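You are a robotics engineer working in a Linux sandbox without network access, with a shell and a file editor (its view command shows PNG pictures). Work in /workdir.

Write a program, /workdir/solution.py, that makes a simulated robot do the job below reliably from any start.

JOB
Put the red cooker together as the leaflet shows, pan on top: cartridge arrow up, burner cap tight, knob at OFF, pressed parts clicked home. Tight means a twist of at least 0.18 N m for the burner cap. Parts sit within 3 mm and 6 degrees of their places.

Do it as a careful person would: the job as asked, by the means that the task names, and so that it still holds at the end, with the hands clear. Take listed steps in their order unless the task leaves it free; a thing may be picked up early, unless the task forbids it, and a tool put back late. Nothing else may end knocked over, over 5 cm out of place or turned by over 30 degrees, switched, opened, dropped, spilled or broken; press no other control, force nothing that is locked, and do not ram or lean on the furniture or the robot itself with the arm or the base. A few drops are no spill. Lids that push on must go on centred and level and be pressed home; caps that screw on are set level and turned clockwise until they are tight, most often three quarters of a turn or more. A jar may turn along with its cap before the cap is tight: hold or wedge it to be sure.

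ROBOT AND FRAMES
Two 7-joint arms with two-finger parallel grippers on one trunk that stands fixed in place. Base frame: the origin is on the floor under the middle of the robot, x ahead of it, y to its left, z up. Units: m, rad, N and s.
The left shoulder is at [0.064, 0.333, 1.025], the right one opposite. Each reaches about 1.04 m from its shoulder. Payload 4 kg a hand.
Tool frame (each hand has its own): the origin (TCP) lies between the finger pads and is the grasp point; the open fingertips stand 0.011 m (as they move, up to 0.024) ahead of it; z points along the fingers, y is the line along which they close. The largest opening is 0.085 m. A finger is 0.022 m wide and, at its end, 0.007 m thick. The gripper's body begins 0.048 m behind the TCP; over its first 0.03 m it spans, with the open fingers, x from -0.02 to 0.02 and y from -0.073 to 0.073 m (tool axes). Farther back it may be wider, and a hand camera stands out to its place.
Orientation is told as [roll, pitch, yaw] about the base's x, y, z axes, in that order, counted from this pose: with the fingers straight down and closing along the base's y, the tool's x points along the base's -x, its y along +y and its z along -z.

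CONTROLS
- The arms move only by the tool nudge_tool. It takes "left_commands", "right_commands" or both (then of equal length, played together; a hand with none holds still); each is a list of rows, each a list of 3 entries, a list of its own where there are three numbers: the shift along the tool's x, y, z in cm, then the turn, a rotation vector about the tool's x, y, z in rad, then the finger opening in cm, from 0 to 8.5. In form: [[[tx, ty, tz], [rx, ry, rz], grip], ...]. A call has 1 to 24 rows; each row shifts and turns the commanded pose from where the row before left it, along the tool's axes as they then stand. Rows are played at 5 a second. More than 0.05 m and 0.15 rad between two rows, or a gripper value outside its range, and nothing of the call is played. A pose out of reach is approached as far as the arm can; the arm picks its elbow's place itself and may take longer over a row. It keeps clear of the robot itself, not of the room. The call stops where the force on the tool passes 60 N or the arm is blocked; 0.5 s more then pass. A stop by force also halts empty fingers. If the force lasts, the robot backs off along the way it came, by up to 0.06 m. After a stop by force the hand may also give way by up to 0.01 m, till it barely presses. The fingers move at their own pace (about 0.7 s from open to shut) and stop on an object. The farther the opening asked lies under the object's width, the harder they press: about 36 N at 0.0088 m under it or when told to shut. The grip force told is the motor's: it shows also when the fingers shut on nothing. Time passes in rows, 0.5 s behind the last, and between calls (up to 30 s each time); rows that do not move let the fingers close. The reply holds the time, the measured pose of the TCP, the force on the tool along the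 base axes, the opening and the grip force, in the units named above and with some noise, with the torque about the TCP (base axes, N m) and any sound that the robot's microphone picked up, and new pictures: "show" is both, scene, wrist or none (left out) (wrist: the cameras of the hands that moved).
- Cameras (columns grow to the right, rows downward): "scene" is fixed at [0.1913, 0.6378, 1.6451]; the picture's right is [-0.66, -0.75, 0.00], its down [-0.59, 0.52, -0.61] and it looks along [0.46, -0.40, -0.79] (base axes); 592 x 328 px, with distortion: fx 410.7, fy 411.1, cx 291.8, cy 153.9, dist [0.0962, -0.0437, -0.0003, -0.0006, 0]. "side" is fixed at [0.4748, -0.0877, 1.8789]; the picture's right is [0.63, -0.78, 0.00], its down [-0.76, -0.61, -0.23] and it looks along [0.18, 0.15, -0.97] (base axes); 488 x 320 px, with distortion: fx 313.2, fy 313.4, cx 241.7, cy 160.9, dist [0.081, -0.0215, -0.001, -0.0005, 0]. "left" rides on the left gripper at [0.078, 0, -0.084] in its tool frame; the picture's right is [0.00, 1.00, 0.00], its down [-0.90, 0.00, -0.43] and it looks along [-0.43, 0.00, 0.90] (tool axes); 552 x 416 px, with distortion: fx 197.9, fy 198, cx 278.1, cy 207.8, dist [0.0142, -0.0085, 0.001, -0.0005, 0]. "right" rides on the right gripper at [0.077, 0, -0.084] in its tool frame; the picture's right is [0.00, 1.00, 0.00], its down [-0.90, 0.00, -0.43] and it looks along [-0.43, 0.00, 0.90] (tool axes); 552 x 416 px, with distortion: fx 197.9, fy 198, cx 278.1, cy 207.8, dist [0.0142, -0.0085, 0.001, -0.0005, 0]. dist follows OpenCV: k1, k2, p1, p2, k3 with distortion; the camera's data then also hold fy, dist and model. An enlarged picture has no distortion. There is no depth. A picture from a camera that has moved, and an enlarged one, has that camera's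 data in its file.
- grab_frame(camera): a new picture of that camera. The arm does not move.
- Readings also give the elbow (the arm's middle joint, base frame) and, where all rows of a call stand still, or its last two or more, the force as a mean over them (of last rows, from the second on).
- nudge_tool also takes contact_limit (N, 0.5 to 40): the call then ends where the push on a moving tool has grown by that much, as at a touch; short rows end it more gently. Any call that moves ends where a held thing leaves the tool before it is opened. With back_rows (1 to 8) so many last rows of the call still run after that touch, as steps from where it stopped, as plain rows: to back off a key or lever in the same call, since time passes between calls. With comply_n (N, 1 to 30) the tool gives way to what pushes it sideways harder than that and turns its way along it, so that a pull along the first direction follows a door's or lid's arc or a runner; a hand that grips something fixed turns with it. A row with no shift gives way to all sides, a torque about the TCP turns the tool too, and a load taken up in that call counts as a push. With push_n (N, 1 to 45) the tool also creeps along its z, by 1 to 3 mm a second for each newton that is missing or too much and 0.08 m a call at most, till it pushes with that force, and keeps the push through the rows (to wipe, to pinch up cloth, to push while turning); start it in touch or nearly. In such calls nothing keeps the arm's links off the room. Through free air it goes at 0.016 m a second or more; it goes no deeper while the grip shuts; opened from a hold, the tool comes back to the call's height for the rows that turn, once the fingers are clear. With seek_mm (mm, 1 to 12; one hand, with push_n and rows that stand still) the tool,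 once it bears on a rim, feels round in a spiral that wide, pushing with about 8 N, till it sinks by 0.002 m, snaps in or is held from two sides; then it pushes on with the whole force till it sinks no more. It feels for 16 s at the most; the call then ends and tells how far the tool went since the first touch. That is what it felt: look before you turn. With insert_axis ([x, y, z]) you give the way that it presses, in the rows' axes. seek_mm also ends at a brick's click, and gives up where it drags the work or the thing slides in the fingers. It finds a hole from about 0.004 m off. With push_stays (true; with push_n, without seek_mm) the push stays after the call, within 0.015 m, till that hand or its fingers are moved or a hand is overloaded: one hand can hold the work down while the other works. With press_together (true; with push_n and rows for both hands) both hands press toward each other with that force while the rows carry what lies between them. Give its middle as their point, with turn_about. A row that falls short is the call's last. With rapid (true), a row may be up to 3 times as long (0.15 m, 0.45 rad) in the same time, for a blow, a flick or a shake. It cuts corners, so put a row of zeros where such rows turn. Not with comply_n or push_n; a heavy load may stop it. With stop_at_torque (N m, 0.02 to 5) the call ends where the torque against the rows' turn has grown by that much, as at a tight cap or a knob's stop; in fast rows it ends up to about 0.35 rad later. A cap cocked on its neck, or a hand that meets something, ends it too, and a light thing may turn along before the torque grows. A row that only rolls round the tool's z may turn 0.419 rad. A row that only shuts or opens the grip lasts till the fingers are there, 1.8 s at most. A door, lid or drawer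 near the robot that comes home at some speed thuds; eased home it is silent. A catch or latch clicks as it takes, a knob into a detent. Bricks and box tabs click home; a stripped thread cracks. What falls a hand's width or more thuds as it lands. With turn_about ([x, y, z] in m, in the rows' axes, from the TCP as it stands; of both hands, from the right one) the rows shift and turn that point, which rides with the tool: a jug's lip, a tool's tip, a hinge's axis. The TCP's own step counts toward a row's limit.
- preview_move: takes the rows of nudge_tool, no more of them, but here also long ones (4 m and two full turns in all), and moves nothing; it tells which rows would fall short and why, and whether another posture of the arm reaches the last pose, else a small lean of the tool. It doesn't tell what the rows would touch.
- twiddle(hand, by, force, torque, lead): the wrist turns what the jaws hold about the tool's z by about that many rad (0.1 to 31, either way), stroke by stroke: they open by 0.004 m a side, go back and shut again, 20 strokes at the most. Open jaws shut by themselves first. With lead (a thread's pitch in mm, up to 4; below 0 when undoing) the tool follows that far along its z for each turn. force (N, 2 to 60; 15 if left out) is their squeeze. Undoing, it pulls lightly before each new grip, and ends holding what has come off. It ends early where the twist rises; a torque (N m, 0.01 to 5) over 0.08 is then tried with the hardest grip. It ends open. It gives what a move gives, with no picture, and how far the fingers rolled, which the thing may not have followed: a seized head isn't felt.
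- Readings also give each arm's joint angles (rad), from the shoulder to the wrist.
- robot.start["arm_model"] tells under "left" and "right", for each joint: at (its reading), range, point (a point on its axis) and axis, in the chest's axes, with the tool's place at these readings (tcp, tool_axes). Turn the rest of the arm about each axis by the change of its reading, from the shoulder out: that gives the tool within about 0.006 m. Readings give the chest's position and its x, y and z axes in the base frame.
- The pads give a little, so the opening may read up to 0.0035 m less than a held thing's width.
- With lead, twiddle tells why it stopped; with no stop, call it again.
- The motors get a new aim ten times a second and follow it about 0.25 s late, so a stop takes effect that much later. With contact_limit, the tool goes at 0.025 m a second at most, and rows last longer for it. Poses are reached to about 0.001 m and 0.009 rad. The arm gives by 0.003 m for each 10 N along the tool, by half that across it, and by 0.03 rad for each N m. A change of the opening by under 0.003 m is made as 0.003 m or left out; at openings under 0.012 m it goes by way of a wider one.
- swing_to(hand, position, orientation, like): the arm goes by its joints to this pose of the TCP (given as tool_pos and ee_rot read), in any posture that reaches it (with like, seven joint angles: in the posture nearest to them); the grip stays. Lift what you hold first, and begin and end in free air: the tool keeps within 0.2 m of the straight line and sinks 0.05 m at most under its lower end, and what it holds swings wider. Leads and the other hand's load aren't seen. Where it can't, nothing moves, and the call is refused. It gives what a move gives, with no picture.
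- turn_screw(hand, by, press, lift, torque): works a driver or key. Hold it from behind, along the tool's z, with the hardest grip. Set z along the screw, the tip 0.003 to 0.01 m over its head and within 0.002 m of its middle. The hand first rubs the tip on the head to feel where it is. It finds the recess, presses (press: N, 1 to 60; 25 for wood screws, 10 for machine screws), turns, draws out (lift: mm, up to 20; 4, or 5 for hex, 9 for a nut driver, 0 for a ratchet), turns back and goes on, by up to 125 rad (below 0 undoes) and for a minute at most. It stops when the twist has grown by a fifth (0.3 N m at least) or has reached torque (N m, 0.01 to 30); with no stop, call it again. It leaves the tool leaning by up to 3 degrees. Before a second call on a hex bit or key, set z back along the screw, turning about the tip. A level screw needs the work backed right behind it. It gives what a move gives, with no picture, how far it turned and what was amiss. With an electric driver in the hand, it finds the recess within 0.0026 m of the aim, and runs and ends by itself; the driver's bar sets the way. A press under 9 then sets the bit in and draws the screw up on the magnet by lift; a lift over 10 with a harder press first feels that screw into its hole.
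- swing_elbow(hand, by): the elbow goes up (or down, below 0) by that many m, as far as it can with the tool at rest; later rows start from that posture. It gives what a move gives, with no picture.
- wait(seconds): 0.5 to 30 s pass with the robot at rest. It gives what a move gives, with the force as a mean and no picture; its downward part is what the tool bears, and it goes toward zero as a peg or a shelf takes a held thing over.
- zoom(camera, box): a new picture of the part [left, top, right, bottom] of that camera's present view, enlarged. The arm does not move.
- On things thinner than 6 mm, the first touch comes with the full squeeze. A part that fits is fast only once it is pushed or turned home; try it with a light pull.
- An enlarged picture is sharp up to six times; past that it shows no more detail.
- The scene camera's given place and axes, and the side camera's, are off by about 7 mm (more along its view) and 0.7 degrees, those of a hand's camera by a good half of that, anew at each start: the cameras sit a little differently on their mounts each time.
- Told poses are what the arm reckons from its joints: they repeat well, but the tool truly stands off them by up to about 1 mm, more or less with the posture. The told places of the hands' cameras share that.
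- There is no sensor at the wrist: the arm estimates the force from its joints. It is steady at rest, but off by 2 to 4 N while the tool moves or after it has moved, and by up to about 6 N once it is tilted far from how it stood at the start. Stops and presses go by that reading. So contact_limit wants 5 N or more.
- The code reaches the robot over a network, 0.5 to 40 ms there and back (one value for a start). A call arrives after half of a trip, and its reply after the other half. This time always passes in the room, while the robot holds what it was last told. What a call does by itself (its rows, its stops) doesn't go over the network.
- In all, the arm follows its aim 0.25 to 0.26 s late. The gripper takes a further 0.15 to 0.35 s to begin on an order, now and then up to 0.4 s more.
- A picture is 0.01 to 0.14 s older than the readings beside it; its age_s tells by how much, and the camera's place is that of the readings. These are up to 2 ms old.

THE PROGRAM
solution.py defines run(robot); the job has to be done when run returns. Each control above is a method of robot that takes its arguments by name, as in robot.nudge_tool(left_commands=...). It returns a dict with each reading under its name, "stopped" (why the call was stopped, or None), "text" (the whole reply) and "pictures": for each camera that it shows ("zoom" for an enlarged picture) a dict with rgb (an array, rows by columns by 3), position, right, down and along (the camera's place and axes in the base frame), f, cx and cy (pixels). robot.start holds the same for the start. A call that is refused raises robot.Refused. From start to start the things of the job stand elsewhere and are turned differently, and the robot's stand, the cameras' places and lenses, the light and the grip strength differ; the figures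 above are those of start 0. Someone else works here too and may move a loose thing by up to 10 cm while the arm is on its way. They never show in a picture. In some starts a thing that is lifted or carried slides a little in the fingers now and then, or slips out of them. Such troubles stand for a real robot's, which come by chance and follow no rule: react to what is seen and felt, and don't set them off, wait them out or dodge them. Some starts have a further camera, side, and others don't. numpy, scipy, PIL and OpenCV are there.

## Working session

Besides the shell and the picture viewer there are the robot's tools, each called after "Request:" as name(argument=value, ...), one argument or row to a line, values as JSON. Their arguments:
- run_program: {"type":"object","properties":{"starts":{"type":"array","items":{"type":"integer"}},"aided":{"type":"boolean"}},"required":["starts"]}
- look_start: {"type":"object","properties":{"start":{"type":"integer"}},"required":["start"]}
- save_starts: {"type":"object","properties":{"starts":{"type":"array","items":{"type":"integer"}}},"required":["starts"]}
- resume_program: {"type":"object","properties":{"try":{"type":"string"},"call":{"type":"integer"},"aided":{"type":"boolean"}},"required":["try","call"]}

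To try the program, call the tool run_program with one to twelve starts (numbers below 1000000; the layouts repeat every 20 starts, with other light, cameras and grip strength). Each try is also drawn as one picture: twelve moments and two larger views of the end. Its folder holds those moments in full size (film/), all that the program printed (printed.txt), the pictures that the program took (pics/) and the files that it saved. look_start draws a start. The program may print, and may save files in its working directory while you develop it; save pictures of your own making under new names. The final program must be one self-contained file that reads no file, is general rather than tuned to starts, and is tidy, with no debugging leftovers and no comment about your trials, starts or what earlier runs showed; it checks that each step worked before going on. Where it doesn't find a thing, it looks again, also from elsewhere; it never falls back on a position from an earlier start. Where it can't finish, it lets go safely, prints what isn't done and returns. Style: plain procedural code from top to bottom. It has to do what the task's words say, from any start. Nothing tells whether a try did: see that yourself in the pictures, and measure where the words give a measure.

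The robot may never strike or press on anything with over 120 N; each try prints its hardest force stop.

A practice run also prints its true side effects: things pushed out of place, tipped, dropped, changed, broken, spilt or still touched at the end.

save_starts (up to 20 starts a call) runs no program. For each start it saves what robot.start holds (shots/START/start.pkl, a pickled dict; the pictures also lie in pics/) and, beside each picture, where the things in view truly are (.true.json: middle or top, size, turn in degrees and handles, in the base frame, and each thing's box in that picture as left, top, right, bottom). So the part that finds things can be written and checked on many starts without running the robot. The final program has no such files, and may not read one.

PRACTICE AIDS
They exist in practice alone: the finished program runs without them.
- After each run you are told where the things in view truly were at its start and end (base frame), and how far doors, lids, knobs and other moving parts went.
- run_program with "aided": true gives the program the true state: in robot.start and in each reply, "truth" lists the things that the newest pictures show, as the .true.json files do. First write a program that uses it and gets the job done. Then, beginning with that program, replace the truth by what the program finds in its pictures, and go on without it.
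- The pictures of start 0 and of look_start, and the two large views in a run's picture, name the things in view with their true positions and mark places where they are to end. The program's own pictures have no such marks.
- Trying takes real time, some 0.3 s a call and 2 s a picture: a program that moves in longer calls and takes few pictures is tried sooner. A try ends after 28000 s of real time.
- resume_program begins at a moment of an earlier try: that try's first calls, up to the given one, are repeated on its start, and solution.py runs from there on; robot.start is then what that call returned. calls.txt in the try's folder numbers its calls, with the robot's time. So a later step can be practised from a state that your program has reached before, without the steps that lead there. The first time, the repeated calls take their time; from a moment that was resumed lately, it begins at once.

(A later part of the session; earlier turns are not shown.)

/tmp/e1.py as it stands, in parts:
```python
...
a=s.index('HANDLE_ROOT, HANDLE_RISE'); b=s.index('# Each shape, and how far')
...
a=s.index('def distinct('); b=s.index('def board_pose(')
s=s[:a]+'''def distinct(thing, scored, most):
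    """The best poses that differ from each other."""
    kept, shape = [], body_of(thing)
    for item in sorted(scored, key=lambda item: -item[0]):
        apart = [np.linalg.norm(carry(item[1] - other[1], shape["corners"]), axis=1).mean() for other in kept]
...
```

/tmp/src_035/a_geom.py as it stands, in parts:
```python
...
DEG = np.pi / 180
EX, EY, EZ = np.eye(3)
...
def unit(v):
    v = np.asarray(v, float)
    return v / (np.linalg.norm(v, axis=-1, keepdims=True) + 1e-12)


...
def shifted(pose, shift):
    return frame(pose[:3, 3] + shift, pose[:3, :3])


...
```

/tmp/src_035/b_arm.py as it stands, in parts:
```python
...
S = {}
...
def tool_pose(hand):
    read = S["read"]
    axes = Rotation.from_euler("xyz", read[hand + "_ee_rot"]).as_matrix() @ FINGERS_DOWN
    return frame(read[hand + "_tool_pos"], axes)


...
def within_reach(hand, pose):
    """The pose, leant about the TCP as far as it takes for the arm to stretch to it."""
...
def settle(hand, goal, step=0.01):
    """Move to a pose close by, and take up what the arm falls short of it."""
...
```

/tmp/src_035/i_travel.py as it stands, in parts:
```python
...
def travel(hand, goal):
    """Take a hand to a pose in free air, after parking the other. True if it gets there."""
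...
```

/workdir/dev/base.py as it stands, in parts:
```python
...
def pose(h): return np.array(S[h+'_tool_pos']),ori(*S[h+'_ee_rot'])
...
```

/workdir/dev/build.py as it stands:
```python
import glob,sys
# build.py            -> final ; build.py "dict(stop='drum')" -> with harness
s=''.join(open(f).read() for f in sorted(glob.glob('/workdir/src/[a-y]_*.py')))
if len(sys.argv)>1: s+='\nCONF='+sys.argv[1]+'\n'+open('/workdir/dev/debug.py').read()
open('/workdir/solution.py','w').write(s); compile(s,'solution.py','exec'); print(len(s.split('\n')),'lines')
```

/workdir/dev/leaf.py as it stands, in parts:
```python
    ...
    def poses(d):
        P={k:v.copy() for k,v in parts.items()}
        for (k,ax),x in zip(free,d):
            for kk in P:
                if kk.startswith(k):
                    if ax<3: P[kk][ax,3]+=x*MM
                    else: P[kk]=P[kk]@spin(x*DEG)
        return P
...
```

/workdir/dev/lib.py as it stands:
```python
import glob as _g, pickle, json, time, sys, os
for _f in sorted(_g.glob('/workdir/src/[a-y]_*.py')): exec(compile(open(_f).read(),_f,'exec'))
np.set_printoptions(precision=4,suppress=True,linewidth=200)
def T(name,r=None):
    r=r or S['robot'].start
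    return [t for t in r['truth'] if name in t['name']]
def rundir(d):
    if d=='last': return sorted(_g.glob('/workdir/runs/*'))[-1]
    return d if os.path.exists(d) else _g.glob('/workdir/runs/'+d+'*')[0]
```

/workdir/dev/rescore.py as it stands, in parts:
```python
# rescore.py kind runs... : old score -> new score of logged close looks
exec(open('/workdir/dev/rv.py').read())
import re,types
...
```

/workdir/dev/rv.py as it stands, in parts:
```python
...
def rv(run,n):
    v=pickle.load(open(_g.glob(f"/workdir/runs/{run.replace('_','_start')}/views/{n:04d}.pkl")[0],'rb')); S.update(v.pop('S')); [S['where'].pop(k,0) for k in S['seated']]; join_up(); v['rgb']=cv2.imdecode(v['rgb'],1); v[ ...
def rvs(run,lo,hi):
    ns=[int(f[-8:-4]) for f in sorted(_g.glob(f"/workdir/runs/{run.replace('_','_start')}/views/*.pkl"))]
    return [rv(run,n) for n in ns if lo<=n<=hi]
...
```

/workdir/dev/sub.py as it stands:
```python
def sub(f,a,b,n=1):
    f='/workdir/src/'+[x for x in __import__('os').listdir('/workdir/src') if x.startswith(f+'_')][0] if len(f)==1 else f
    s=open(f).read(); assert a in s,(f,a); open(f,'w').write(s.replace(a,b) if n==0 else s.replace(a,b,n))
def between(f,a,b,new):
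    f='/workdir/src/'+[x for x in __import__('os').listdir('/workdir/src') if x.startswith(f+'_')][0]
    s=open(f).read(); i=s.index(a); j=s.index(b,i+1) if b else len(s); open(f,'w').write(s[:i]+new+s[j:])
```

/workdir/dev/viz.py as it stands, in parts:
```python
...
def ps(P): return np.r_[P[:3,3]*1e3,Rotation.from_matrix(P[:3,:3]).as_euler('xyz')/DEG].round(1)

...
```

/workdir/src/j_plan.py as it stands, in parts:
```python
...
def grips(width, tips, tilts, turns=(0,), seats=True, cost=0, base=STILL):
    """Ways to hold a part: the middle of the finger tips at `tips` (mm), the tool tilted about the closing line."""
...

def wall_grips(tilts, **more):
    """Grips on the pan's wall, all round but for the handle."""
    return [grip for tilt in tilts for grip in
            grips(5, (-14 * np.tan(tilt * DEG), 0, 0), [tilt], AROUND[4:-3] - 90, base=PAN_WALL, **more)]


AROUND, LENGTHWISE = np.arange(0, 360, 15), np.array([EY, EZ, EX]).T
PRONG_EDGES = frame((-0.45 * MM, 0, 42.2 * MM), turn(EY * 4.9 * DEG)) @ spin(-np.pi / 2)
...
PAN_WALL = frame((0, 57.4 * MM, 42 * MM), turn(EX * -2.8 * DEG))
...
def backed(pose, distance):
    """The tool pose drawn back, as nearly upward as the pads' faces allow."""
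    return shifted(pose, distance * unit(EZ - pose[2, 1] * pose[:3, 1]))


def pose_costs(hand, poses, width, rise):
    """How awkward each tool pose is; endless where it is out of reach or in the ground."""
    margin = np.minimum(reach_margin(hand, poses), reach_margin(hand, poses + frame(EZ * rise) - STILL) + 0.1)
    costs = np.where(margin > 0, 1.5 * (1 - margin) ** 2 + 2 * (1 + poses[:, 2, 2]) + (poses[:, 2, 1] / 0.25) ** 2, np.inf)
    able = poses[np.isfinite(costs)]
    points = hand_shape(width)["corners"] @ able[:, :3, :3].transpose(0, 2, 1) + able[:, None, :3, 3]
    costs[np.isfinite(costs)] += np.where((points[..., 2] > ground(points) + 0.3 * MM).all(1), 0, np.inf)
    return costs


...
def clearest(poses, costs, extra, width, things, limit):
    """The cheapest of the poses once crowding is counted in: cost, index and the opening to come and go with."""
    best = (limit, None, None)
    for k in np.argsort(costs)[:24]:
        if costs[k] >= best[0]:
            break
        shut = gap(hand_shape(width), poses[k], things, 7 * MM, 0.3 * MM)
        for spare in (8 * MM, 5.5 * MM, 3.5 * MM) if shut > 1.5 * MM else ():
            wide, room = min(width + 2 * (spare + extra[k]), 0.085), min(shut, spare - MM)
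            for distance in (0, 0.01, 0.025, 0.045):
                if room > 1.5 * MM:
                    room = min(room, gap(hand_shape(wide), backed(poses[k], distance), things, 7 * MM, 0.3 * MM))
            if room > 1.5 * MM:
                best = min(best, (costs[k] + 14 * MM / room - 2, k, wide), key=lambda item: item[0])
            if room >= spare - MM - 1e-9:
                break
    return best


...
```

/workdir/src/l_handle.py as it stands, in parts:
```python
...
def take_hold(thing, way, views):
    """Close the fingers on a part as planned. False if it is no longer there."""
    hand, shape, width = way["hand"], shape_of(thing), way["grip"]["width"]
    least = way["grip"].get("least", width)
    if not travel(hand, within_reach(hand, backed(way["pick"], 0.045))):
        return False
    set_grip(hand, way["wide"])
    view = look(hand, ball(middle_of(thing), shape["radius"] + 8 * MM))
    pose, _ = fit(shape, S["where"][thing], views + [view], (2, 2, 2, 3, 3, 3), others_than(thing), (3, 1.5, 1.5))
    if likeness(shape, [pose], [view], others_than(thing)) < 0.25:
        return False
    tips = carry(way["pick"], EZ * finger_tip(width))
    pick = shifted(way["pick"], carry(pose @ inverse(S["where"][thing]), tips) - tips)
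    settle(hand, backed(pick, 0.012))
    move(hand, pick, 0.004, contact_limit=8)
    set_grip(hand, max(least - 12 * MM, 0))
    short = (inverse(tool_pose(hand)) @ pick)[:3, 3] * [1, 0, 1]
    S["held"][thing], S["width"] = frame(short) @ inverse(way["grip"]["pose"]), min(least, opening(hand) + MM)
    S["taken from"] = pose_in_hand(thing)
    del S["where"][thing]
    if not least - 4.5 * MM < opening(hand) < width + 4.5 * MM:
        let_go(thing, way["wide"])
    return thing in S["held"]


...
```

View /workdir/runs/040_start345/film.png

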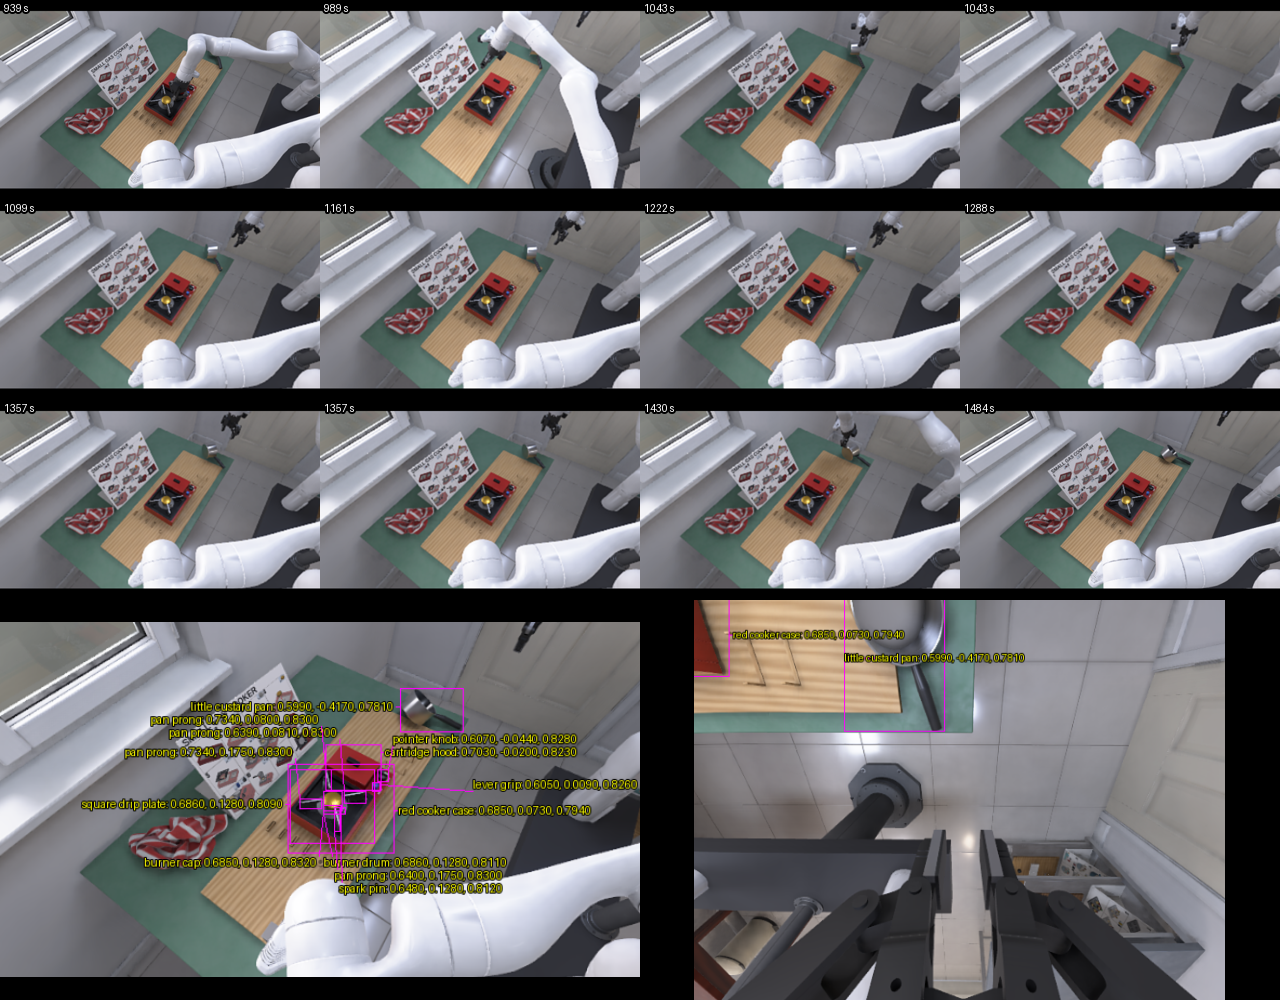

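```bash
cd /workdir; sed -n '548,570p' runs/040_start345/calls.txt | cut -c1-260; cat src/i_travel.py; sed -n 1,140p src/b_arm.py
```

```text
548 1003.7 s nudge_tool
549 1003.8 s zoom
550 1008.3 s nudge_tool
551 1008.3 s zoom
552 1019.2 s nudge_tool
553 1024.5 s nudge_tool
554 1026.3 s nudge_tool
555 1027.8 s nudge_tool
556 1027.8 s zoom
557 1029.7 s nudge_tool
558 1035.5 s nudge_tool
559 1037.7 s nudge_tool
560 1037.7 s zoom
561 1043.0 s nudge_tool
562 1043.0 s zoom
563 1054.0 s nudge_tool
564 1059.3 s nudge_tool
565 1060.0 s nudge_tool
566 1061.5 s nudge_tool
567 1061.6 s zoom
568 1063.2 s nudge_tool
569 1068.0 s nudge_tool
570 1068.0 s zoom


# ---------------------------------------------------------------- keeping clear

def obstacles(*but):
    return cKDTree(np.vstack([-EZ] + [carry(pose, cloud(shape)) for shape, pose in others_than(*but)]), balanced_tree=False)


def gap(shape, pose, things, most, over_ground):
    """How far a shape stays from the things, up to `most`; zero if it is not that far over the ground."""
    points = carry(pose, cloud(shape))
    if (points[:, 2] - ground(points, 1.5 * MM)).min() < over_ground:
        return 0
    return min(things.query(points, distance_upper_bound=most)[0].min(), most)


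def hand_shape(width):
    return hand_model(round(width / MM), True)


def hand_gap(hand, pose, things, most):
    """The same for a hand as it now is, with what it holds."""
    parts = [(hand_shape(opening(hand)), pose)] + [(shape_of(thing), pose @ held) for thing, held in S["held"].items()]
    return min(gap(shape, place, things, most, 0.4 * most) for shape, place in parts)


def parking_pose(hand):
    return frame((0.45, 0.55 if hand == "left" else -0.5, 1.08), tool_axes(np.zeros(3), 0))


def routes(hand, start, goal):
    """Ways from pose to pose, the lowest first."""
    yield [goal]
    low, high = sorted((start[2, 3], goal[2, 3]))
    for level in sorted({low + 0.03, high, high + 0.025, high + 0.05, high + 0.08, high + 0.12, high + 0.18}):
        ends = [within_reach(hand, shifted(pose, EZ * max(level - pose[2, 3], 0))) for pose in (start, goal)]
        yield [*ends, goal]
        plumb = [frame(pose[:3, 3], tool_axes(np.zeros(3), lean_and_twist(hand, pose)[1])) for pose in ends]
        yield [ends[0], *(within_reach(hand, pose) for pose in plumb), ends[1], goal]


def route_to(hand, goal):
    """The poses of a way through free air that is within reach and clear of all that is known."""
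    things, start, wanted = obstacles(), tool_pose(hand), 0.018 if S["held"] else 0.03
    needed = min(hand_gap(hand, pose, things, wanted) for pose in (start, goal))
    best = (-np.inf, None)
    for ends in routes(hand, start, goal):
        poses = [pose for a, b in zip([start, *ends], ends) for pose in path_between(hand, a, b, 0.03)]
        away = [min(np.linalg.norm(pose[:3, 3] - end[:3, 3]) for end in (start, goal)) for pose in poses]
        spare = 0.02 * min(reach_margin(hand, np.array(poses)).min() + 0.05, 0)
        for pose, distance in zip(poses, away):
            spare = min(spare, hand_gap(hand, pose, things, wanted) - min(wanted, 0.8 * needed + 0.2 * distance))
            if spare < best[0]:
                break
        best = max(best, (spare, poses), key=lambda item: item[0])
        if spare > -1e-6:
            break
    return best[1]


def unwind(hand):
    """The arm picks its own posture, and may turn its wrist inside out or to an end. If so, rise and swing it back."""
    roll, bend, twist = S["read"][hand + "_joint angles"][4:]
    if bend > -0.9 and max(abs(roll), abs(twist)) < 3:
        return False
    pose, parked = tool_pose(hand) @ spin(-0.2 * twist), parking_pose(hand)
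    move(hand, within_reach(hand, shifted(pose, EZ * (parked - pose)[2, 3])))
    if (parked - tool_pose(hand))[2, 3] < 0.08:
        move(hand, frame(parked[:3, 3], swing(pose[:3, 2], -EZ) @ pose[:3, :3]))
        with contextlib.suppress(S["robot"].Refused):
            swing_arm(hand, parked)
    return True


def travel(hand, goal):
    """Take a hand to a pose in free air, after parking the other. True if it gets there."""
    if S["hand"] != hand:
        travel(S["hand"], parking_pose(S["hand"]))
        S["hand"] = hand
    arrived = follow(hand, route_to(hand, goal))
    return follow(hand, route_to(hand, goal)) if unwind(hand) else arrived


# ---------------------------------------------------------------- looking closely

def viewpoints(hand, thing, pose, radius):
    """Tool poses from which the hand's camera sees the thing, with their lines of sight and merits."""
    shape, others = shape_of(thing), others_than(thing)
    middle, points = carry(pose, shape["middle"]), carry(pose, cloud(shape)[::len(cloud(shape)) // 40 + 1])
    here, found = tool_pose(hand), []
    for slant, azimuth in grid(np.array([10, 25, 40]) * DEG, np.arange(12) * np.pi / 6):
        poses = np.array([looking_pose(hand, middle, 0.175 + 0.75 * radius, slant, azimuth, azimuth + k * np.pi / 4)
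                          for k in range(8)])
        twists = np.array([lean_and_twist(hand, tool)[1] for tool in poses]) - lean_and_twist(hand, here)[1]
        margins = reach_margin(hand, poses)
        merits = np.where(margins > 0.1, 0.3 * margins - poses[:, 2, 2] - 0.08 * abs(twists), -np.inf)
        if np.isfinite(merits.max()):
            view = {"hand": hand, "tool": poses[merits.argmax()], "opening": opening(hand)}
            eye = camera_pose(view)[:3, 3]
            covered = np.any([hidden(points, eye, *other) for other in [*others, hand_in(view)]], axis=0)
            end_on = abs(unit(middle - eye) @ pose[:3, 0]) * (thing == "hood")
            found.append((merits.max() - 2 * covered.mean() + 2 * end_on, view["tool"], unit(middle - eye)))
    return found


def close_views(hand, thing, pose, radii, count=2):
    """Pictures of a thing from well apart, from each place one for each of the radii."""
    choices, things, views, sights = viewpoints(hand, thing, pose, radii[0]), obstacles(), [], []
    while choices and len(sights) < count:
        apart = [min([angle_between(choice[2], sight) for sight in sights] + [50 * DEG]) for choice in choices]
        _, tool, sight = choices.pop(int(np.argmax([choice[0] + 1.5 * angle for choice, angle in zip(choices, apart)])))
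        if hand_gap(hand, tool, things, 0.02) >= 0.02 and travel(hand, tool):
            views += [look(hand, ball(carry(pose, shape_of(thing)["middle"]), radius)) for radius in radii]
            sights.append(sight)
    return views


# ---------------------------------------------------------------- arms

# All that is known so far: the last readings, the cameras' mounts, and where each thing lies, is held or is seated.
S = {}
UPPER_ARM, FOREARM, WRIST_TO_TCP = 0.4208, 0.3143, 0.3095


def call(name, **arguments):
    reply = getattr(S["robot"], name)(**arguments)
    S["read"].update({key: value for key, value in reply.items() if key != "pictures"})
    S["clicks"] += "click" in reply["text"] or "snap" in reply["text"]
    return reply


def tool_pose(hand):
    read = S["read"]
    axes = Rotation.from_euler("xyz", read[hand + "_ee_rot"]).as_matrix() @ FINGERS_DOWN
    return frame(read[hand + "_tool_pos"], axes)


def opening(hand):
    return S["read"][hand + "_width"]


def shoulder(hand):
    return np.array(S["robot"].start["arm_model"][hand]["point"][1]) + S["read"]["chest position"]


def reach_margin(hand, poses):
    """Above zero where the arm, elbow up, can hold a tool pose and come to it without its wrist going straight; 1 is ample."""
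    along = poses[..., :3, 2]
    span = poses[..., :3, 3] - WRIST_TO_TCP * along - shoulder(hand)
    stretch, way = np.linalg.norm(span, axis=-1), unit(span)
    cosine = (UPPER_ARM ** 2 + stretch ** 2 - FOREARM ** 2) / (2 * UPPER_ARM * stretch)
    raised, left = np.arccos(np.clip(cosine, -1, 1))[..., None], unit(np.cross(EZ, way))
    forearm = unit(span - UPPER_ARM * (np.cos(raised) * way + np.sin(raised) * np.cross(way, left)))
    x, y, z = np.moveaxis(np.einsum("...i,...ij->...j", forearm, poses[..., :3, :3]), -1, 0)
    bend, twist = np.arctan2(np.hypot(x, y), z), np.arctan2(y, x)
    roll = np.arctan2((along * left).sum(-1), (along * np.cross(left, forearm)).sum(-1))
    return np.min([(0.734 - stretch) / 0.04, (stretch - 0.3) / 0.05, (1.98 - bend) / 0.25, (2.75 - abs(twist)) / 0.5,
                   (bend - 0.4 - 0.6 * np.maximum(abs(roll) - 0.9, 0)) / 0.3], axis=0).clip(max=1)


def joints_for(hand, pose):
    """Joint angles for a tool pose, with the elbow up."""
    arm = S["robot"].start["arm_model"][hand]
    target = shifted(pose, -np.array(S["read"]["chest position"]))
    axes = np.array(arm["axis"])
    angles = np.array([0, 0.5, 0, 1.3, 0, 1.3, 0.0])
    angles[0] = axes[0][2] * bearing(pose[:3, 3] - shoulder(hand))
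    for _ in range(60):
        chain, lines = np.eye(4), []
        for point, axis, change in zip(arm["point"], axes, angles - arm["at"]):
            lines.append((carry(chain, point), chain[:3, :3] @ axis))
            chain = chain @ frame(point, turn(axis * change)) @ frame(-np.array(point))
        tool = chain @ frame(arm["tcp"], np.array(arm["tool_axes"]).T)
        error = np.r_[target[:3, 3] - tool[:3, 3], 0.3 * turn_vector(target @ inverse(tool))]
        slope = np.array([np.r_[np.cross(a, tool[:3, 3] - p), 0.3 * a] for p, a in lines]).T
        slope[:, 2] = 0
        step = slope.T @ np.linalg.solve(slope @ slope.T + 1e-3 * np.eye(6), error)
        angles += np.clip(step, -0.3, 0.3)
    return wrap(angles)


def swing_arm(hand, pose):
    orientation = Rotation.from_matrix(pose[:3, :3] @ FINGERS_DOWN).as_euler("xyz")
    call("swing_to", hand=hand, position=pose[:3, 3].tolist(), orientation=orientation.tolist(),
         like=joints_for(hand, pose).tolist())


def lean_and_twist(hand, pose):
    """The tool's lean from straight down, and its twist counted round the wrist's free range."""
    lean = swing(-EZ, pose[:3, 2])
    middle = bearing(pose[:3, 3] - WRIST_TO_TCP * pose[:3, 2] - shoulder(hand))
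    return turn_vector(lean), middle + wrap(bearing(lean.T @ pose[:3, 0]) - middle)


def tool_axes(lean, twist):
    """Axes of a tool whose camera side points to `twist` before it is leant."""
    return turn(lean) @ turn(EZ * (twist + np.pi)) @ FINGERS_DOWN


def path_between(hand, a, b, step=0.04, twist_step=0.13):
    (lean_a, twist_a), (lean_b, twist_b) = lean_and_twist(hand, a), lean_and_twist(hand, b)
    count = int(np.ceil(max(np.linalg.norm(b[:3, 3] - a[:3, 3]) / step, 1e-6,
                            (np.linalg.norm(lean_b - lean_a) + abs(twist_b - twist_a)) / twist_step)))
    return [frame(a[:3, 3] + t * (b[:3, 3] - a[:3, 3]),
                  tool_axes(lean_a + t * (lean_b - lean_a), twist_a + t * (twist_b - twist_a)))
            for t in np.arange(1, count + 1) / count]


def within_reach(hand, pose):
    """The pose, leant about the TCP as far as it takes for the arm to stretch to it."""
    for _ in range(40):
        span = pose[:3, 3] - WRIST_TO_TCP * pose[:3, 2] - shoulder(hand)
        if np.linalg.norm(span) < 0.731:
            break
        pose = frame(pose[:3, 3], turn(unit(np.cross(pose[:3, 2], span)) * DEG) @ pose[:3, :3])
    return pose


def play(hand, steps, **options):
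    """Play steps, each a pose in the axes of the one before. True if the arm went through all of them."""
    rows = [[(100 * step[:3, 3]).tolist(), turn_vector(step).tolist(), 100 * S["grip"][hand]] for step in steps]
    for first in range(0, len(rows), 24):
        reply = call("nudge_tool", **{hand + "_commands": rows[first:first + 24]}, **options)
        if reply["stopped"] or "out of reach" in reply["text"]:
            return False
    return True


def follow(hand, poses, rest=1, **options):
    poses = [tool_pose(hand), *poses]
    return play(hand, [inverse(a) @ b for a, b in zip(poses, poses[1:])] + [STILL] * rest, **options)


def move(hand, goal, step=0.04, **options):
    return follow(hand, path_between(hand, tool_pose(hand), goal, step), **options)


def settle(hand, goal, step=0.01):
    """Move to a pose close by, and take up what the arm falls short of it."""
    for _ in range(3):
        if not move(hand, goal, step):
            return False
        miss = inverse(goal) @ tool_pose(hand)
        if np.linalg.norm(miss[:3, 3]) < 0.4 * MM and np.linalg.norm(turn_vector(miss)) < 0.5 * DEG:
            break
    return True


def set_grip(hand, width):
    S["grip"][hand] = float(np.clip(width, 0, 0.085))
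    play(hand, [STILL])
```

```bash
cd /workdir; ls runs/040_start345/pics | head -40 | tr '\n' ' '; ls runs/040_start345; cat dev/rv.py; python3 - <<'E'
import glob
from PIL import Image
fs=sorted(glob.glob('/workdir/runs/040_start345/pics/*.png'))
print(len(fs))
E
```

```text
555_zoom.json 555_zoom.png 558_zoom.json 558_zoom.png 560_zoom.json 560_zoom.png 562_zoom.json 562_zoom.png 564_zoom.json 564_zoom.png 566_zoom.json 566_zoom.png 568_zoom.json 568_zoom.png 570_zoom.json 570_zoom.png 571_zoom.json 571_zoom.png 572_zoom.json 572_zoom.png 573_zoom.json 573_zoom.png 575_zoom.json 575_zoom.png 576_zoom.json 576_zoom.png 577_zoom.json 577_zoom.png 578_zoom.json 578_zoom.png 582_zoom.json 582_zoom.png 583_zoom.json 583_zoom.png 584_zoom.json 584_zoom.png 585_zoom.json 585_zoom.png 587_zoom.json 587_zoom.png calls.txt
dbg
film
film.png
log.txt
pics
printed.txt
replies.txt
solution.py
state_719.pkl
views
exec(open('/workdir/dev/lib.py').read()); exec(open('/workdir/dev/viz.py').read())
import warnings; warnings.filterwarnings('ignore')
def rv(run,n):
    v=pickle.load(open(_g.glob(f"/workdir/runs/{run.replace('_','_start')}/views/{n:04d}.pkl")[0],'rb')); S.update(v.pop('S')); [S['where'].pop(k,0) for k in S['seated']]; join_up(); v['rgb']=cv2.imdecode(v['rgb'],1); v['loads']=[(shape_of(t),v['tool']@h) for t,h in S['held'].items()]; return v
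def rvs(run,lo,hi):
    ns=[int(f[-8:-4]) for f in sorted(_g.glob(f"/workdir/runs/{run.replace('_','_start')}/views/*.pkl"))]
    return [rv(run,n) for n in ns if lo<=n<=hi]
def state(run,n=None):
    fs=sorted(_g.glob(f"/workdir/runs/{run.replace('_','_start')}/state_*.pkl"),key=lambda f:int(f.split('_')[-1][:-4]))
    S.update(pickle.load(open(fs[-1] if n is None else [f for f in fs if f.endswith(f'_{n}.pkl')][0],'rb'))); [S['where'].pop(k,0) for k in S['seated']]; join_up()
def pose6(*a): return frame(np.array(a[:3])*MM,Rotation.from_euler('xyz',np.array(a[3:])*DEG).as_matrix())
def sideview(v,P,ur,vr,k,grid=5):
    e=carry(inverse(P),camera_pose(v)[:3,3]); return ortho(v,P@spin(bearing(e)),ur,vr,k,grid,ax=(1,2),flip=(1,-1))
77
```

```bash
cd /workdir; python3 - <<'E'
exec(open('/workdir/dev/rv.py').read())
vs=rvs('040_345',548,578)
print([v['call'] for v in vs])
ims=[cv2.resize(v['rgb'],(400,300)) for v in vs[:9]]
for im,v in zip(ims,vs): cv2.putText(im,str(v['call']),(5,25),0,0.8,(255,255,0),2)
while len(ims)<9: ims.append(ims[0]*0)
from PIL import Image
Image.fromarray(np.vstack([np.hstack(ims[k:k+3]) for k in (0,3,6)])).save('/tmp/a.png')
for v in vs[:9]: print(v['call'],ps(v['tool']))
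E
grep -n "" runs/040_start345/replies.txt | sed -n '1,3p' | cut -c1-300
```

```text
[549, 551, 556, 560, 562, 567, 570, 572, 577]
549 [ 648.  -441.9  967.3  179.6   -0.5   -0.2]
551 [ 558.7 -361.3  949.6  179.6   14.5  120.2]
556 [ 625.2 -538.7  859.2 -142.8   68.3 -119.5]
560 [ 578.6 -479.   967.7  179.9   -0.6 -120. ]
562 [ 608.4 -382.4  964.7  163.7   -5.8   23.5]
567 [ 658.5 -541.4  847.2  177.1   57.1 -145.9]
570 [ 581.3 -478.2  968.1  179.8   -0.5 -119.9]
572 [ 610.7 -383.2  963.9  163.5   -6.1   23.7]
577 [ 628.2 -488.6  859.8 -143.8   67.5 -123.1]
1:##### 508 nudge_tool {'right_commands': 1} 
2: t: 940.5
3:left_tool_pos: [0.4493, 0.5495, 1.081]
```

View /tmp/a.png

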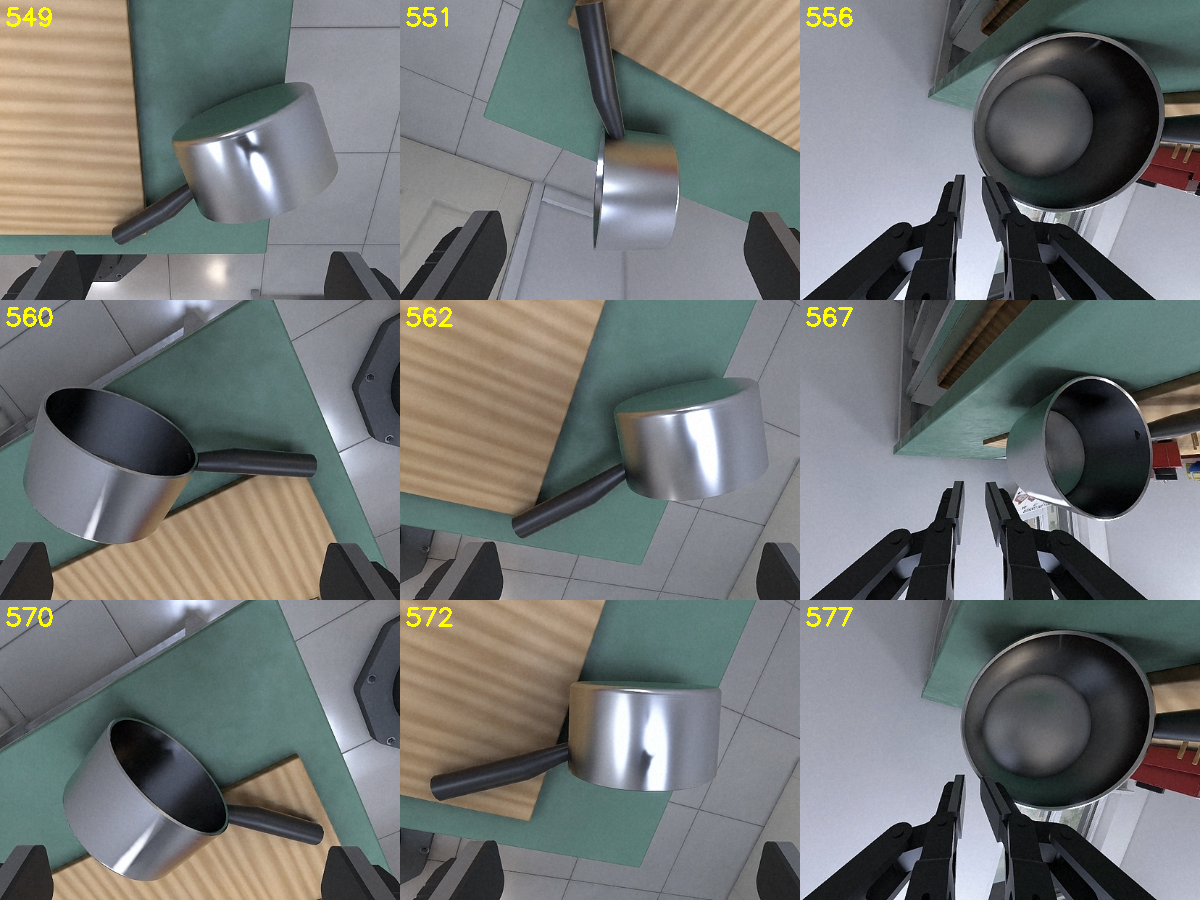

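```bash
cd /workdir; grep -n "backed(\|clearest(" src/*.py dev/*.py | cut -c1-170; sed -n '/^def begin/,/^$/p' src/*.py
```

```text
src/j_plan.py:117:def backed(pose, distance):
src/j_plan.py:139:def clearest(poses, costs, extra, width, things, limit):
src/j_plan.py:150:                    room = min(room, gap(hand_shape(wide), backed(poses[k], distance), things, 7 * MM, 0.3 * MM))
src/j_plan.py:171:        pick_cost, i, wide = clearest(picks, pick_costs, extra, grip["width"], things, best["cost"] - place_costs.min())
src/j_plan.py:173:            cost, j, release = clearest(goals @ grip["pose"], place_costs + pick_cost, np.zeros(len(goals)),
src/j_plan.py:213:        cost = clearest(goals @ grip["pose"], costs, np.zeros(len(goals)), grip["width"], things, limit)[0]
src/j_plan.py:274:        start = min(gap(hand_shape(wide), backed(first, distance), things, 6 * MM, 0.3 * MM)
src/l_handle.py:46:    move(hand, within_reach(hand, backed(tool_pose(hand), 0.045)), 0.015)
src/l_handle.py:62:    if not travel(hand, within_reach(hand, backed(way["pick"], 0.045))):
src/l_handle.py:71:    settle(hand, backed(pick, 0.012))
src/l_handle.py:148:    if travel(hand, within_reach(hand, backed(way["first"], 0.045))):
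src/l_handle.py:150:        settle(hand, backed(way["first"], 0.012))
src/l_handle.py:156:        move(hand, within_reach(hand, backed(tool_pose(hand), 0.06)), 0.015)
def begin(robot):
    S.clear()
    S.update(robot=robot, read=dict(robot.start), grip={}, mount={}, lens={}, cast={},
             where={}, seated={}, cooker=MODELS["case"], fast={}, held={}, hand="right", clicks=0)
    for hand in HANDS:
        picture = robot.start["pictures"][hand]
        S["grip"][hand], S["cast"][hand] = 0.085, (0, 0)
        S["mount"][hand] = inverse(tool_pose(hand)) @ told_camera(picture)
        S["lens"][hand] = {key: picture[key] for key in ("f", "cx", "cy")}
        S["lens"][hand]["size"] = np.array(picture["rgb"].shape[1::-1])
```

```bash
cd /workdir; python3 - <<'E'
exec(open('/workdir/dev/sub.py').read())
between('j','def wall_grips','AROUND, LENGTHWISE','''def wall_grips(tilts, **more):
    """Grips on the pan's wall, all round but for the handle. Their way out is along the pan's axis."""
    return [{**grip, "out": grip["pose"][2, :3]} for tilt in tilts for grip in
            grips(5, (-14 * np.tan(tilt * DEG), 0, 0), [tilt], AROUND[4:-3] - 90, base=PAN_WALL, **more)]


''')
between('j','def backed','def pose_costs','''def backed(pose, distance, out=None):
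    """The tool pose drawn back: along `out` in its own axes, or else as nearly upward as the pads' faces allow."""
    return shifted(pose, distance * (unit(EZ - pose[2, 1] * pose[:3, 1]) if out is None else pose[:3, :3] @ out))


''')
sub('j','def clearest(poses, costs, extra, width, things, limit):','def clearest(poses, costs, extra, grip, things, limit):')
sub('j','    best = (limit, None, None)\n','    best, width, out = (limit, None, None), grip["width"], grip.get("out")\n')
sub('j','backed(poses[k], distance), things','backed(poses[k], distance, out), things')
sub('j','clearest(picks, pick_costs, extra, grip["width"], things,','clearest(picks, pick_costs, extra, grip, things,')
sub('j','''np.zeros(len(goals)),
                                        grip["width"], things, best["cost"])''','''np.zeros(len(goals)),
                                        grip, things, best["cost"])''')
sub('j','np.zeros(len(goals)), grip["width"], things, limit)[0]','np.zeros(len(goals)), grip, things, limit)[0]')
sub('l','backed(tool_pose(hand), 0.045)), 0.015)','backed(tool_pose(hand), 0.045, S["out"])), 0.015)')
sub('l','''    least = way["grip"].get("least", width)
    if not travel(hand, within_reach(hand, backed(way["pick"], 0.045))):''','''    least, S["out"] = way["grip"].get("least", width), way["grip"].get("out")
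    if not travel(hand, within_reach(hand, backed(way["pick"], 0.045, S["out"]))):''')
sub('l','settle(hand, backed(pick, 0.012))','settle(hand, backed(pick, 0.012, S["out"]))')
E
grep -n "clearest\|backed" dev/*.py | head; python3 dev/build.py "dict(state='/workdir/dev/state_507.pkl')"; cat dev/mc.py | head -60
```

```text
2093 lines
# mc.py seed n kinds... : random resting poses -> plan chains
exec(open('/workdir/dev/world.py').read().split("if __name__")[0])
import warnings; warnings.filterwarnings('ignore')
rng=np.random.default_rng(int(sys.argv[1]))
def rand_axes(k):
    yaw=turn(EZ*rng.uniform(0,7)); lie=yaw@turn(EY*-np.pi/2)@turn(EZ*rng.uniform(0,7))
    if k=='pan':
        L=yaw@turn(EY*87*DEG); C=MODELS['pan']['corners']; B=MODELS['bowl']['corners']; side=rng.choice([-1,1])
        return next(R for R in (L@turn(EZ*(np.pi+side*a*DEG)) for a in range(180)) if (C@R[2]).min()<(B@R[2]).min()-1e-4)
    o={'pin':[lie],'lever':[lie,lie,lie,yaw,yaw@turn(EX*np.pi)],'drum':[yaw@turn(EX*np.pi),lie],'knob':[yaw,lie],'cartridge':[lie],'prong':[yaw@turn(EX*np.pi/2),yaw@turn(EX*-np.pi/2)]}.get(k,[yaw])
    return o[rng.integers(len(o))]
def chain(th):
    o=''
    for n in range(6):
        p=None if lies_under_something(th) else plan(th); tag=''
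        if p is None and not lies_under_something(th): p=plan_shift(th); tag='S'
        if p is None: return False,o+('UNDER' if lies_under_something(th) else '')+('rake' if plan_rake(th) else 'NONE')
        o+=f"{tag}{p['hand'][0]}{angle_between(p['grip']['pose'][:3,2],-EZ)/DEG:.0f}c{p['cost']:.0f}>"
        S['where'][th]=p['goal']; S['hand']=p['hand']
        if p['seats']: return True,o
    return False,o+'LOOP'
if sys.argv[0].endswith('mc.py'):
  for kind in sys.argv[3:]:
    good=0; t0=time.time(); lens=[]
    for i in range(int(sys.argv[2])):
        k=int(rng.integers(20)); world(k); th=kind if kind!='prong' else PRONGS[rng.integers(4)]
        if any(t not in S['where'] for t in ORDER): world(0); k=0
        for t in ORDER[:ORDER.index(th)]: S['where'][t]=seat_of(t); add_to_cooker(t)
        things=obstacles(th); sh=shape_of(th)
        while True:
            P=shifted(resting(sh,rand_axes(kind)),np.array([rng.uniform(0.495,0.86),rng.uniform(-0.4,0.5),0]))
            pts=carry(P,cloud(sh)); g=ground(pts); P[2,3]+=(g-pts[:,2]).max(); pts=carry(P,cloud(sh))
            if ground(carry(P,sh['middle']))==g.max() and things.query(pts[:,:],distance_upper_bound=.003)[0].min()>0.002 and not taken(carry(P,[sh['middle']]),th)[0]: break
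        S['where'][th]=P; m=middle_of(th); ok,o=chain(th); good+=ok; lens.append(o.count('>'))
        if not ok: print('  ',k,th,(m*1e3).round(),'pose6(%s)'%','.join('%.1f'%x for x in np.r_[P[:3,3]*1e3,Rotation.from_matrix(P[:3,:3]).as_euler('xyz')/DEG]),o,flush=True)
    print(kind,good,'/',sys.argv[2],np.bincount(lens),'%.0fs'%(time.time()-t0),flush=True)
```

```bash
cd /workdir; python3 - <<'E'
exec(open('/workdir/dev/sub.py').read())
sub('j','"out": grip["pose"][2, :3]}','"out": unit(grip["pose"][2, :3] * [1, 0, 1])}')
sub('j',"Their way out is along the pan's axis.","Their way out is along the wall, to its rim.")
E
python3 dev/build.py "dict(state='/workdir/dev/state_507.pkl')"; timeout 500 python3 dev/mc.py 1 12 pan
```

```text
2093 lines
pan 12 / 12 [0 3 7 2] 55s
```

Request:
resume_program(
  try="035_start345",
  call=507,
)

```text
start 345: the program ran to its end; ended at 1099 s after 98 calls; force stops 0; side effects: none; picture: runs/041_start345/film.png
truly, at the start (base frame, m): red cooker case middle [0.685, 0.073, 0.794], turned -90.0 degrees; burner drum middle [0.596, 0.484, 0.765], turned -37.0 degrees; square drip plate middle [0.747, 0.438, 0.759], turned -90.0 degrees; pan prong middle [0.816, 0.283, 0.777], turned -90.0 degrees; pan prong middle [0.771, 0.284, 0.777], turned -90.0 degrees; pan prong middle [0.726, 0.284, 0.777], turned -90.0 degrees; pan prong middle [0.681, 0.284, 0.777], turned -90.0 degrees; short orange cartridge middle [0.598, -0.184, 0.786], turned 180.0 degrees; cartridge hood middle [0.758, -0.167, 0.783], turned 90.0 degrees; little custard pan middle [0.653, -0.343, 0.801], turned 178.0 degrees; spark pin middle [0.613, 0.251, 0.758], turned -129.0 degrees; burner cap middle [0.598, 0.402, 0.76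], turned -93.0 degrees; pointer knob middle [0.648, 0.297, 0.766], turned -176.0 degrees; lever grip middle [0.591, 0.326, 0.761], turned -151.0 degrees; cooker board middle [0.685, 0.078, 0.763], turned -90.0 degrees
truly, at the end (base frame, m): red cooker case middle [0.685, 0.073, 0.794], turned -90.0 degrees; burner drum middle [0.686, 0.128, 0.811], turned -73.0 degrees; square drip plate middle [0.686, 0.128, 0.809], turned -90.0 degrees; pan prong middle [0.64, 0.175, 0.83], turned 135.0 degrees; pan prong middle [0.734, 0.175, 0.83], turned 44.0 degrees; pan prong middle [0.639, 0.081, 0.83], turned -136.0 degrees; pan prong middle [0.734, 0.08, 0.83], turned -46.0 degrees; cartridge hood middle [0.703, -0.02, 0.823], turned -90.0 degrees; little custard pan middle [0.668, 0.178, 0.899], turned 110.0 degrees; spark pin middle [0.648, 0.128, 0.812], turned -132.0 degrees; pointer knob middle [0.607, -0.044, 0.828], turned -90.0 degrees; lever grip middle [0.605, 0.008, 0.826], turned -169.0 degrees
The cooker is put together.
[]
```

```bash
cd /workdir; cut -c1-170 runs/041_start345/log.txt | tail -n +9 | head -60
```

```text
 556     nudge_tool {'contact_limit': 8} F [-3.1  1.3  2. ] w 21.2 | 
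 557   took pan True w 5.5 t=1017
 558     nudge_tool {'contact_limit': 14} F [-2.   0.2 -0.8] w 5.5 | 
 559   hold pan True w 5.5 shift [ 3.9 -0.6 -0.8] turn [-0.6  0.4 -1.6] 0.46 0.48 pic 4
 562   hold pan True w 5.2 shift [-0.9 -0.3  1.2] turn [0.1 3.2 0.6] 0.65 0.65 pic 5
 566     nudge_tool {'contact_limit': 5} F [-2.1  1.6  0.1] w 5.2 | stopped in row 6 : TOUCH
 573 best pan 651.4 -289.6 752.4 0.1 0.0 -149.8 |case -31.5 -362.8 0.3 0.0 0.0 -149.5 0.76 1s pic 6
 573 PLAN pan ('right', 'seat', 'cost 0.5', 'tilt 15', 'w 5/21/21', 'lean 15') 0s
 580     nudge_tool {'contact_limit': 8} F [-1.8  0.1  2.8] w 21.2 | 
 581   took pan True w 4.9 t=1055
 582     nudge_tool {'contact_limit': 14} F [-0.5  1.8  0.9] w 4.9 | 
 583   hold pan True w 4.9 shift [-0.3  0.8 -0.9] turn [ 1.3 -0.1 -0.9] 0.64 0.65 pic 7
 586   hold pan True w 4.9 shift [-0.   0.2 -0. ] turn [0.2 0.1 0.1] 0.61 0.61 pic 8
 589   hold pan True w 4.9 shift [-0.  -0.1  0. ] turn [0.1 0.  0.1] 0.63 0.63 pic 9
 590   case True moved 1.8 -0.9 0.3 0.0 0.0 0.2 to [686.5  72.1 752.4] 0.61 pic 10
 594     nudge_tool {'contact_limit': 6} F [-0.1  0.6  0.5] w 4.9 | stopped in row 8 : TOUCH
 594   NOTE into pan True [0.7 0.  0.1]
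 594   NOTE fastened pan None 0.1
 604 best pan 686.9 127.5 849.7 -0.2 0.1 109.8 |case 0.3 55.3 97.4 -0.2 0.1 109.8 0.66 1s pic 11
 604   case True moved -0.9 0.5 -0.9 0.0 0.0 -0.3 to [685.6  72.6 751.4] 0.58 pic 12
 604   home? pan True [0.7 0.2 0.2]
 604 ===== pan True call 604 t=1092 real 177
 605 END real 182 cpu 22 mem 245
```

View /workdir/runs/041_start345/film.png

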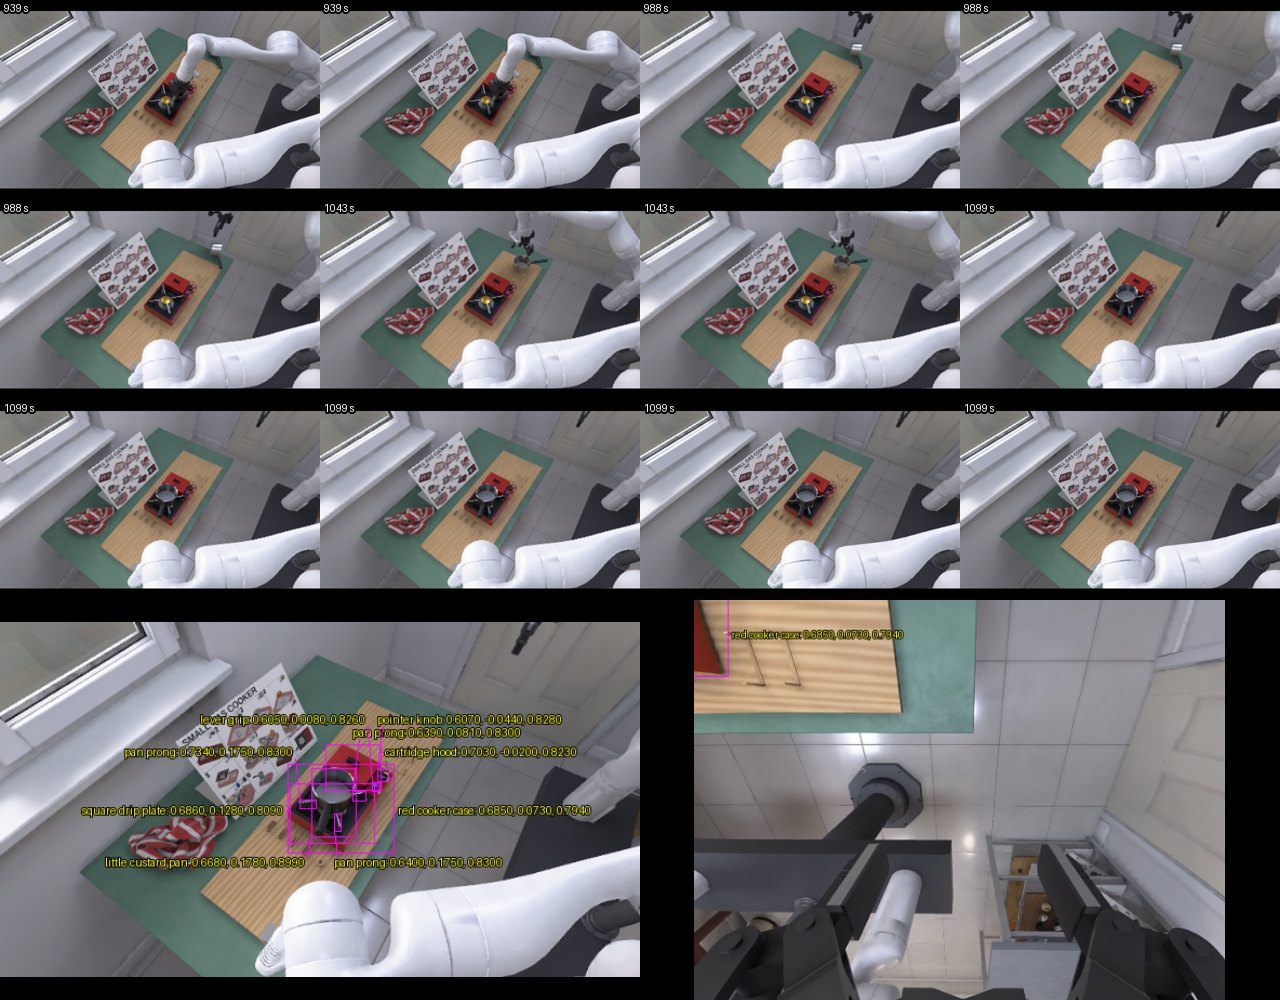

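```bash
cd /workdir; cp -r src /tmp/src_041; cat dev/rescore.py | head -30; timeout 500 python3 dev/rescore.py pan 031 033 | tail -30; python3 dev/build.py; awk 'length>130' solution.py
```

```text
# rescore.py kind runs... : old score -> new score of logged close looks
exec(open('/workdir/dev/rv.py').read())
import re,types
R=[]
for d in sorted(_g.glob('/workdir/runs/0[23]*')):
    run=d.split('/')[-1].replace('start','')
    if run[:3] not in sys.argv[2:]: continue
    k=int(run[4:])%20; begin(types.SimpleNamespace(start=pickle.load(open(f'/workdir/shots/{k}/start.pkl','rb'))))
    for l in open(d+'/log.txt'):
        m=re.match(r'\s*(\d+) best (%s(?: \d)?) (.*?) \|case (.*) (\S+) \d+s'%sys.argv[1],l)
        if not m: continue
        n,th=int(m[1]),m[2]; vs=rvs(run,n-9,n); on=misfit(th)[0]<0.02; vs=vs[-4::2] if on else vs[-2:]
        P=pose6(*map(float,m[3].split())); new=fit(shape_of(th),P,vs,(6,6,6,15,15,15),others_than(th),(4,2.5,1.5))[1]
        R.append((run[4:],n,float(m[5]),new,angle_between(P[:3,2],EZ)/DEG))
up=np.array([r[2:4] for r in R if r[4]<8 and r[2]>0.42]); print('upright',len(up),np.percentile(up,[0,10,50],axis=0).round(2).tolist())
print(' '.join('%s:%d %.2f>%.2f(%.0f)'%r for r in R if not(r[4]<8 and r[2]>0.42)))
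upright 32 [[0.51, 0.5], [0.54, 0.53], [0.64, 0.63]]
301:534 0.72>0.72(36) 302:530 0.64>0.64(40) 314:609 0.72>0.72(31) 316:561 0.63>0.63(34) 321:522 0.63>0.63(36)
1956 lines
```

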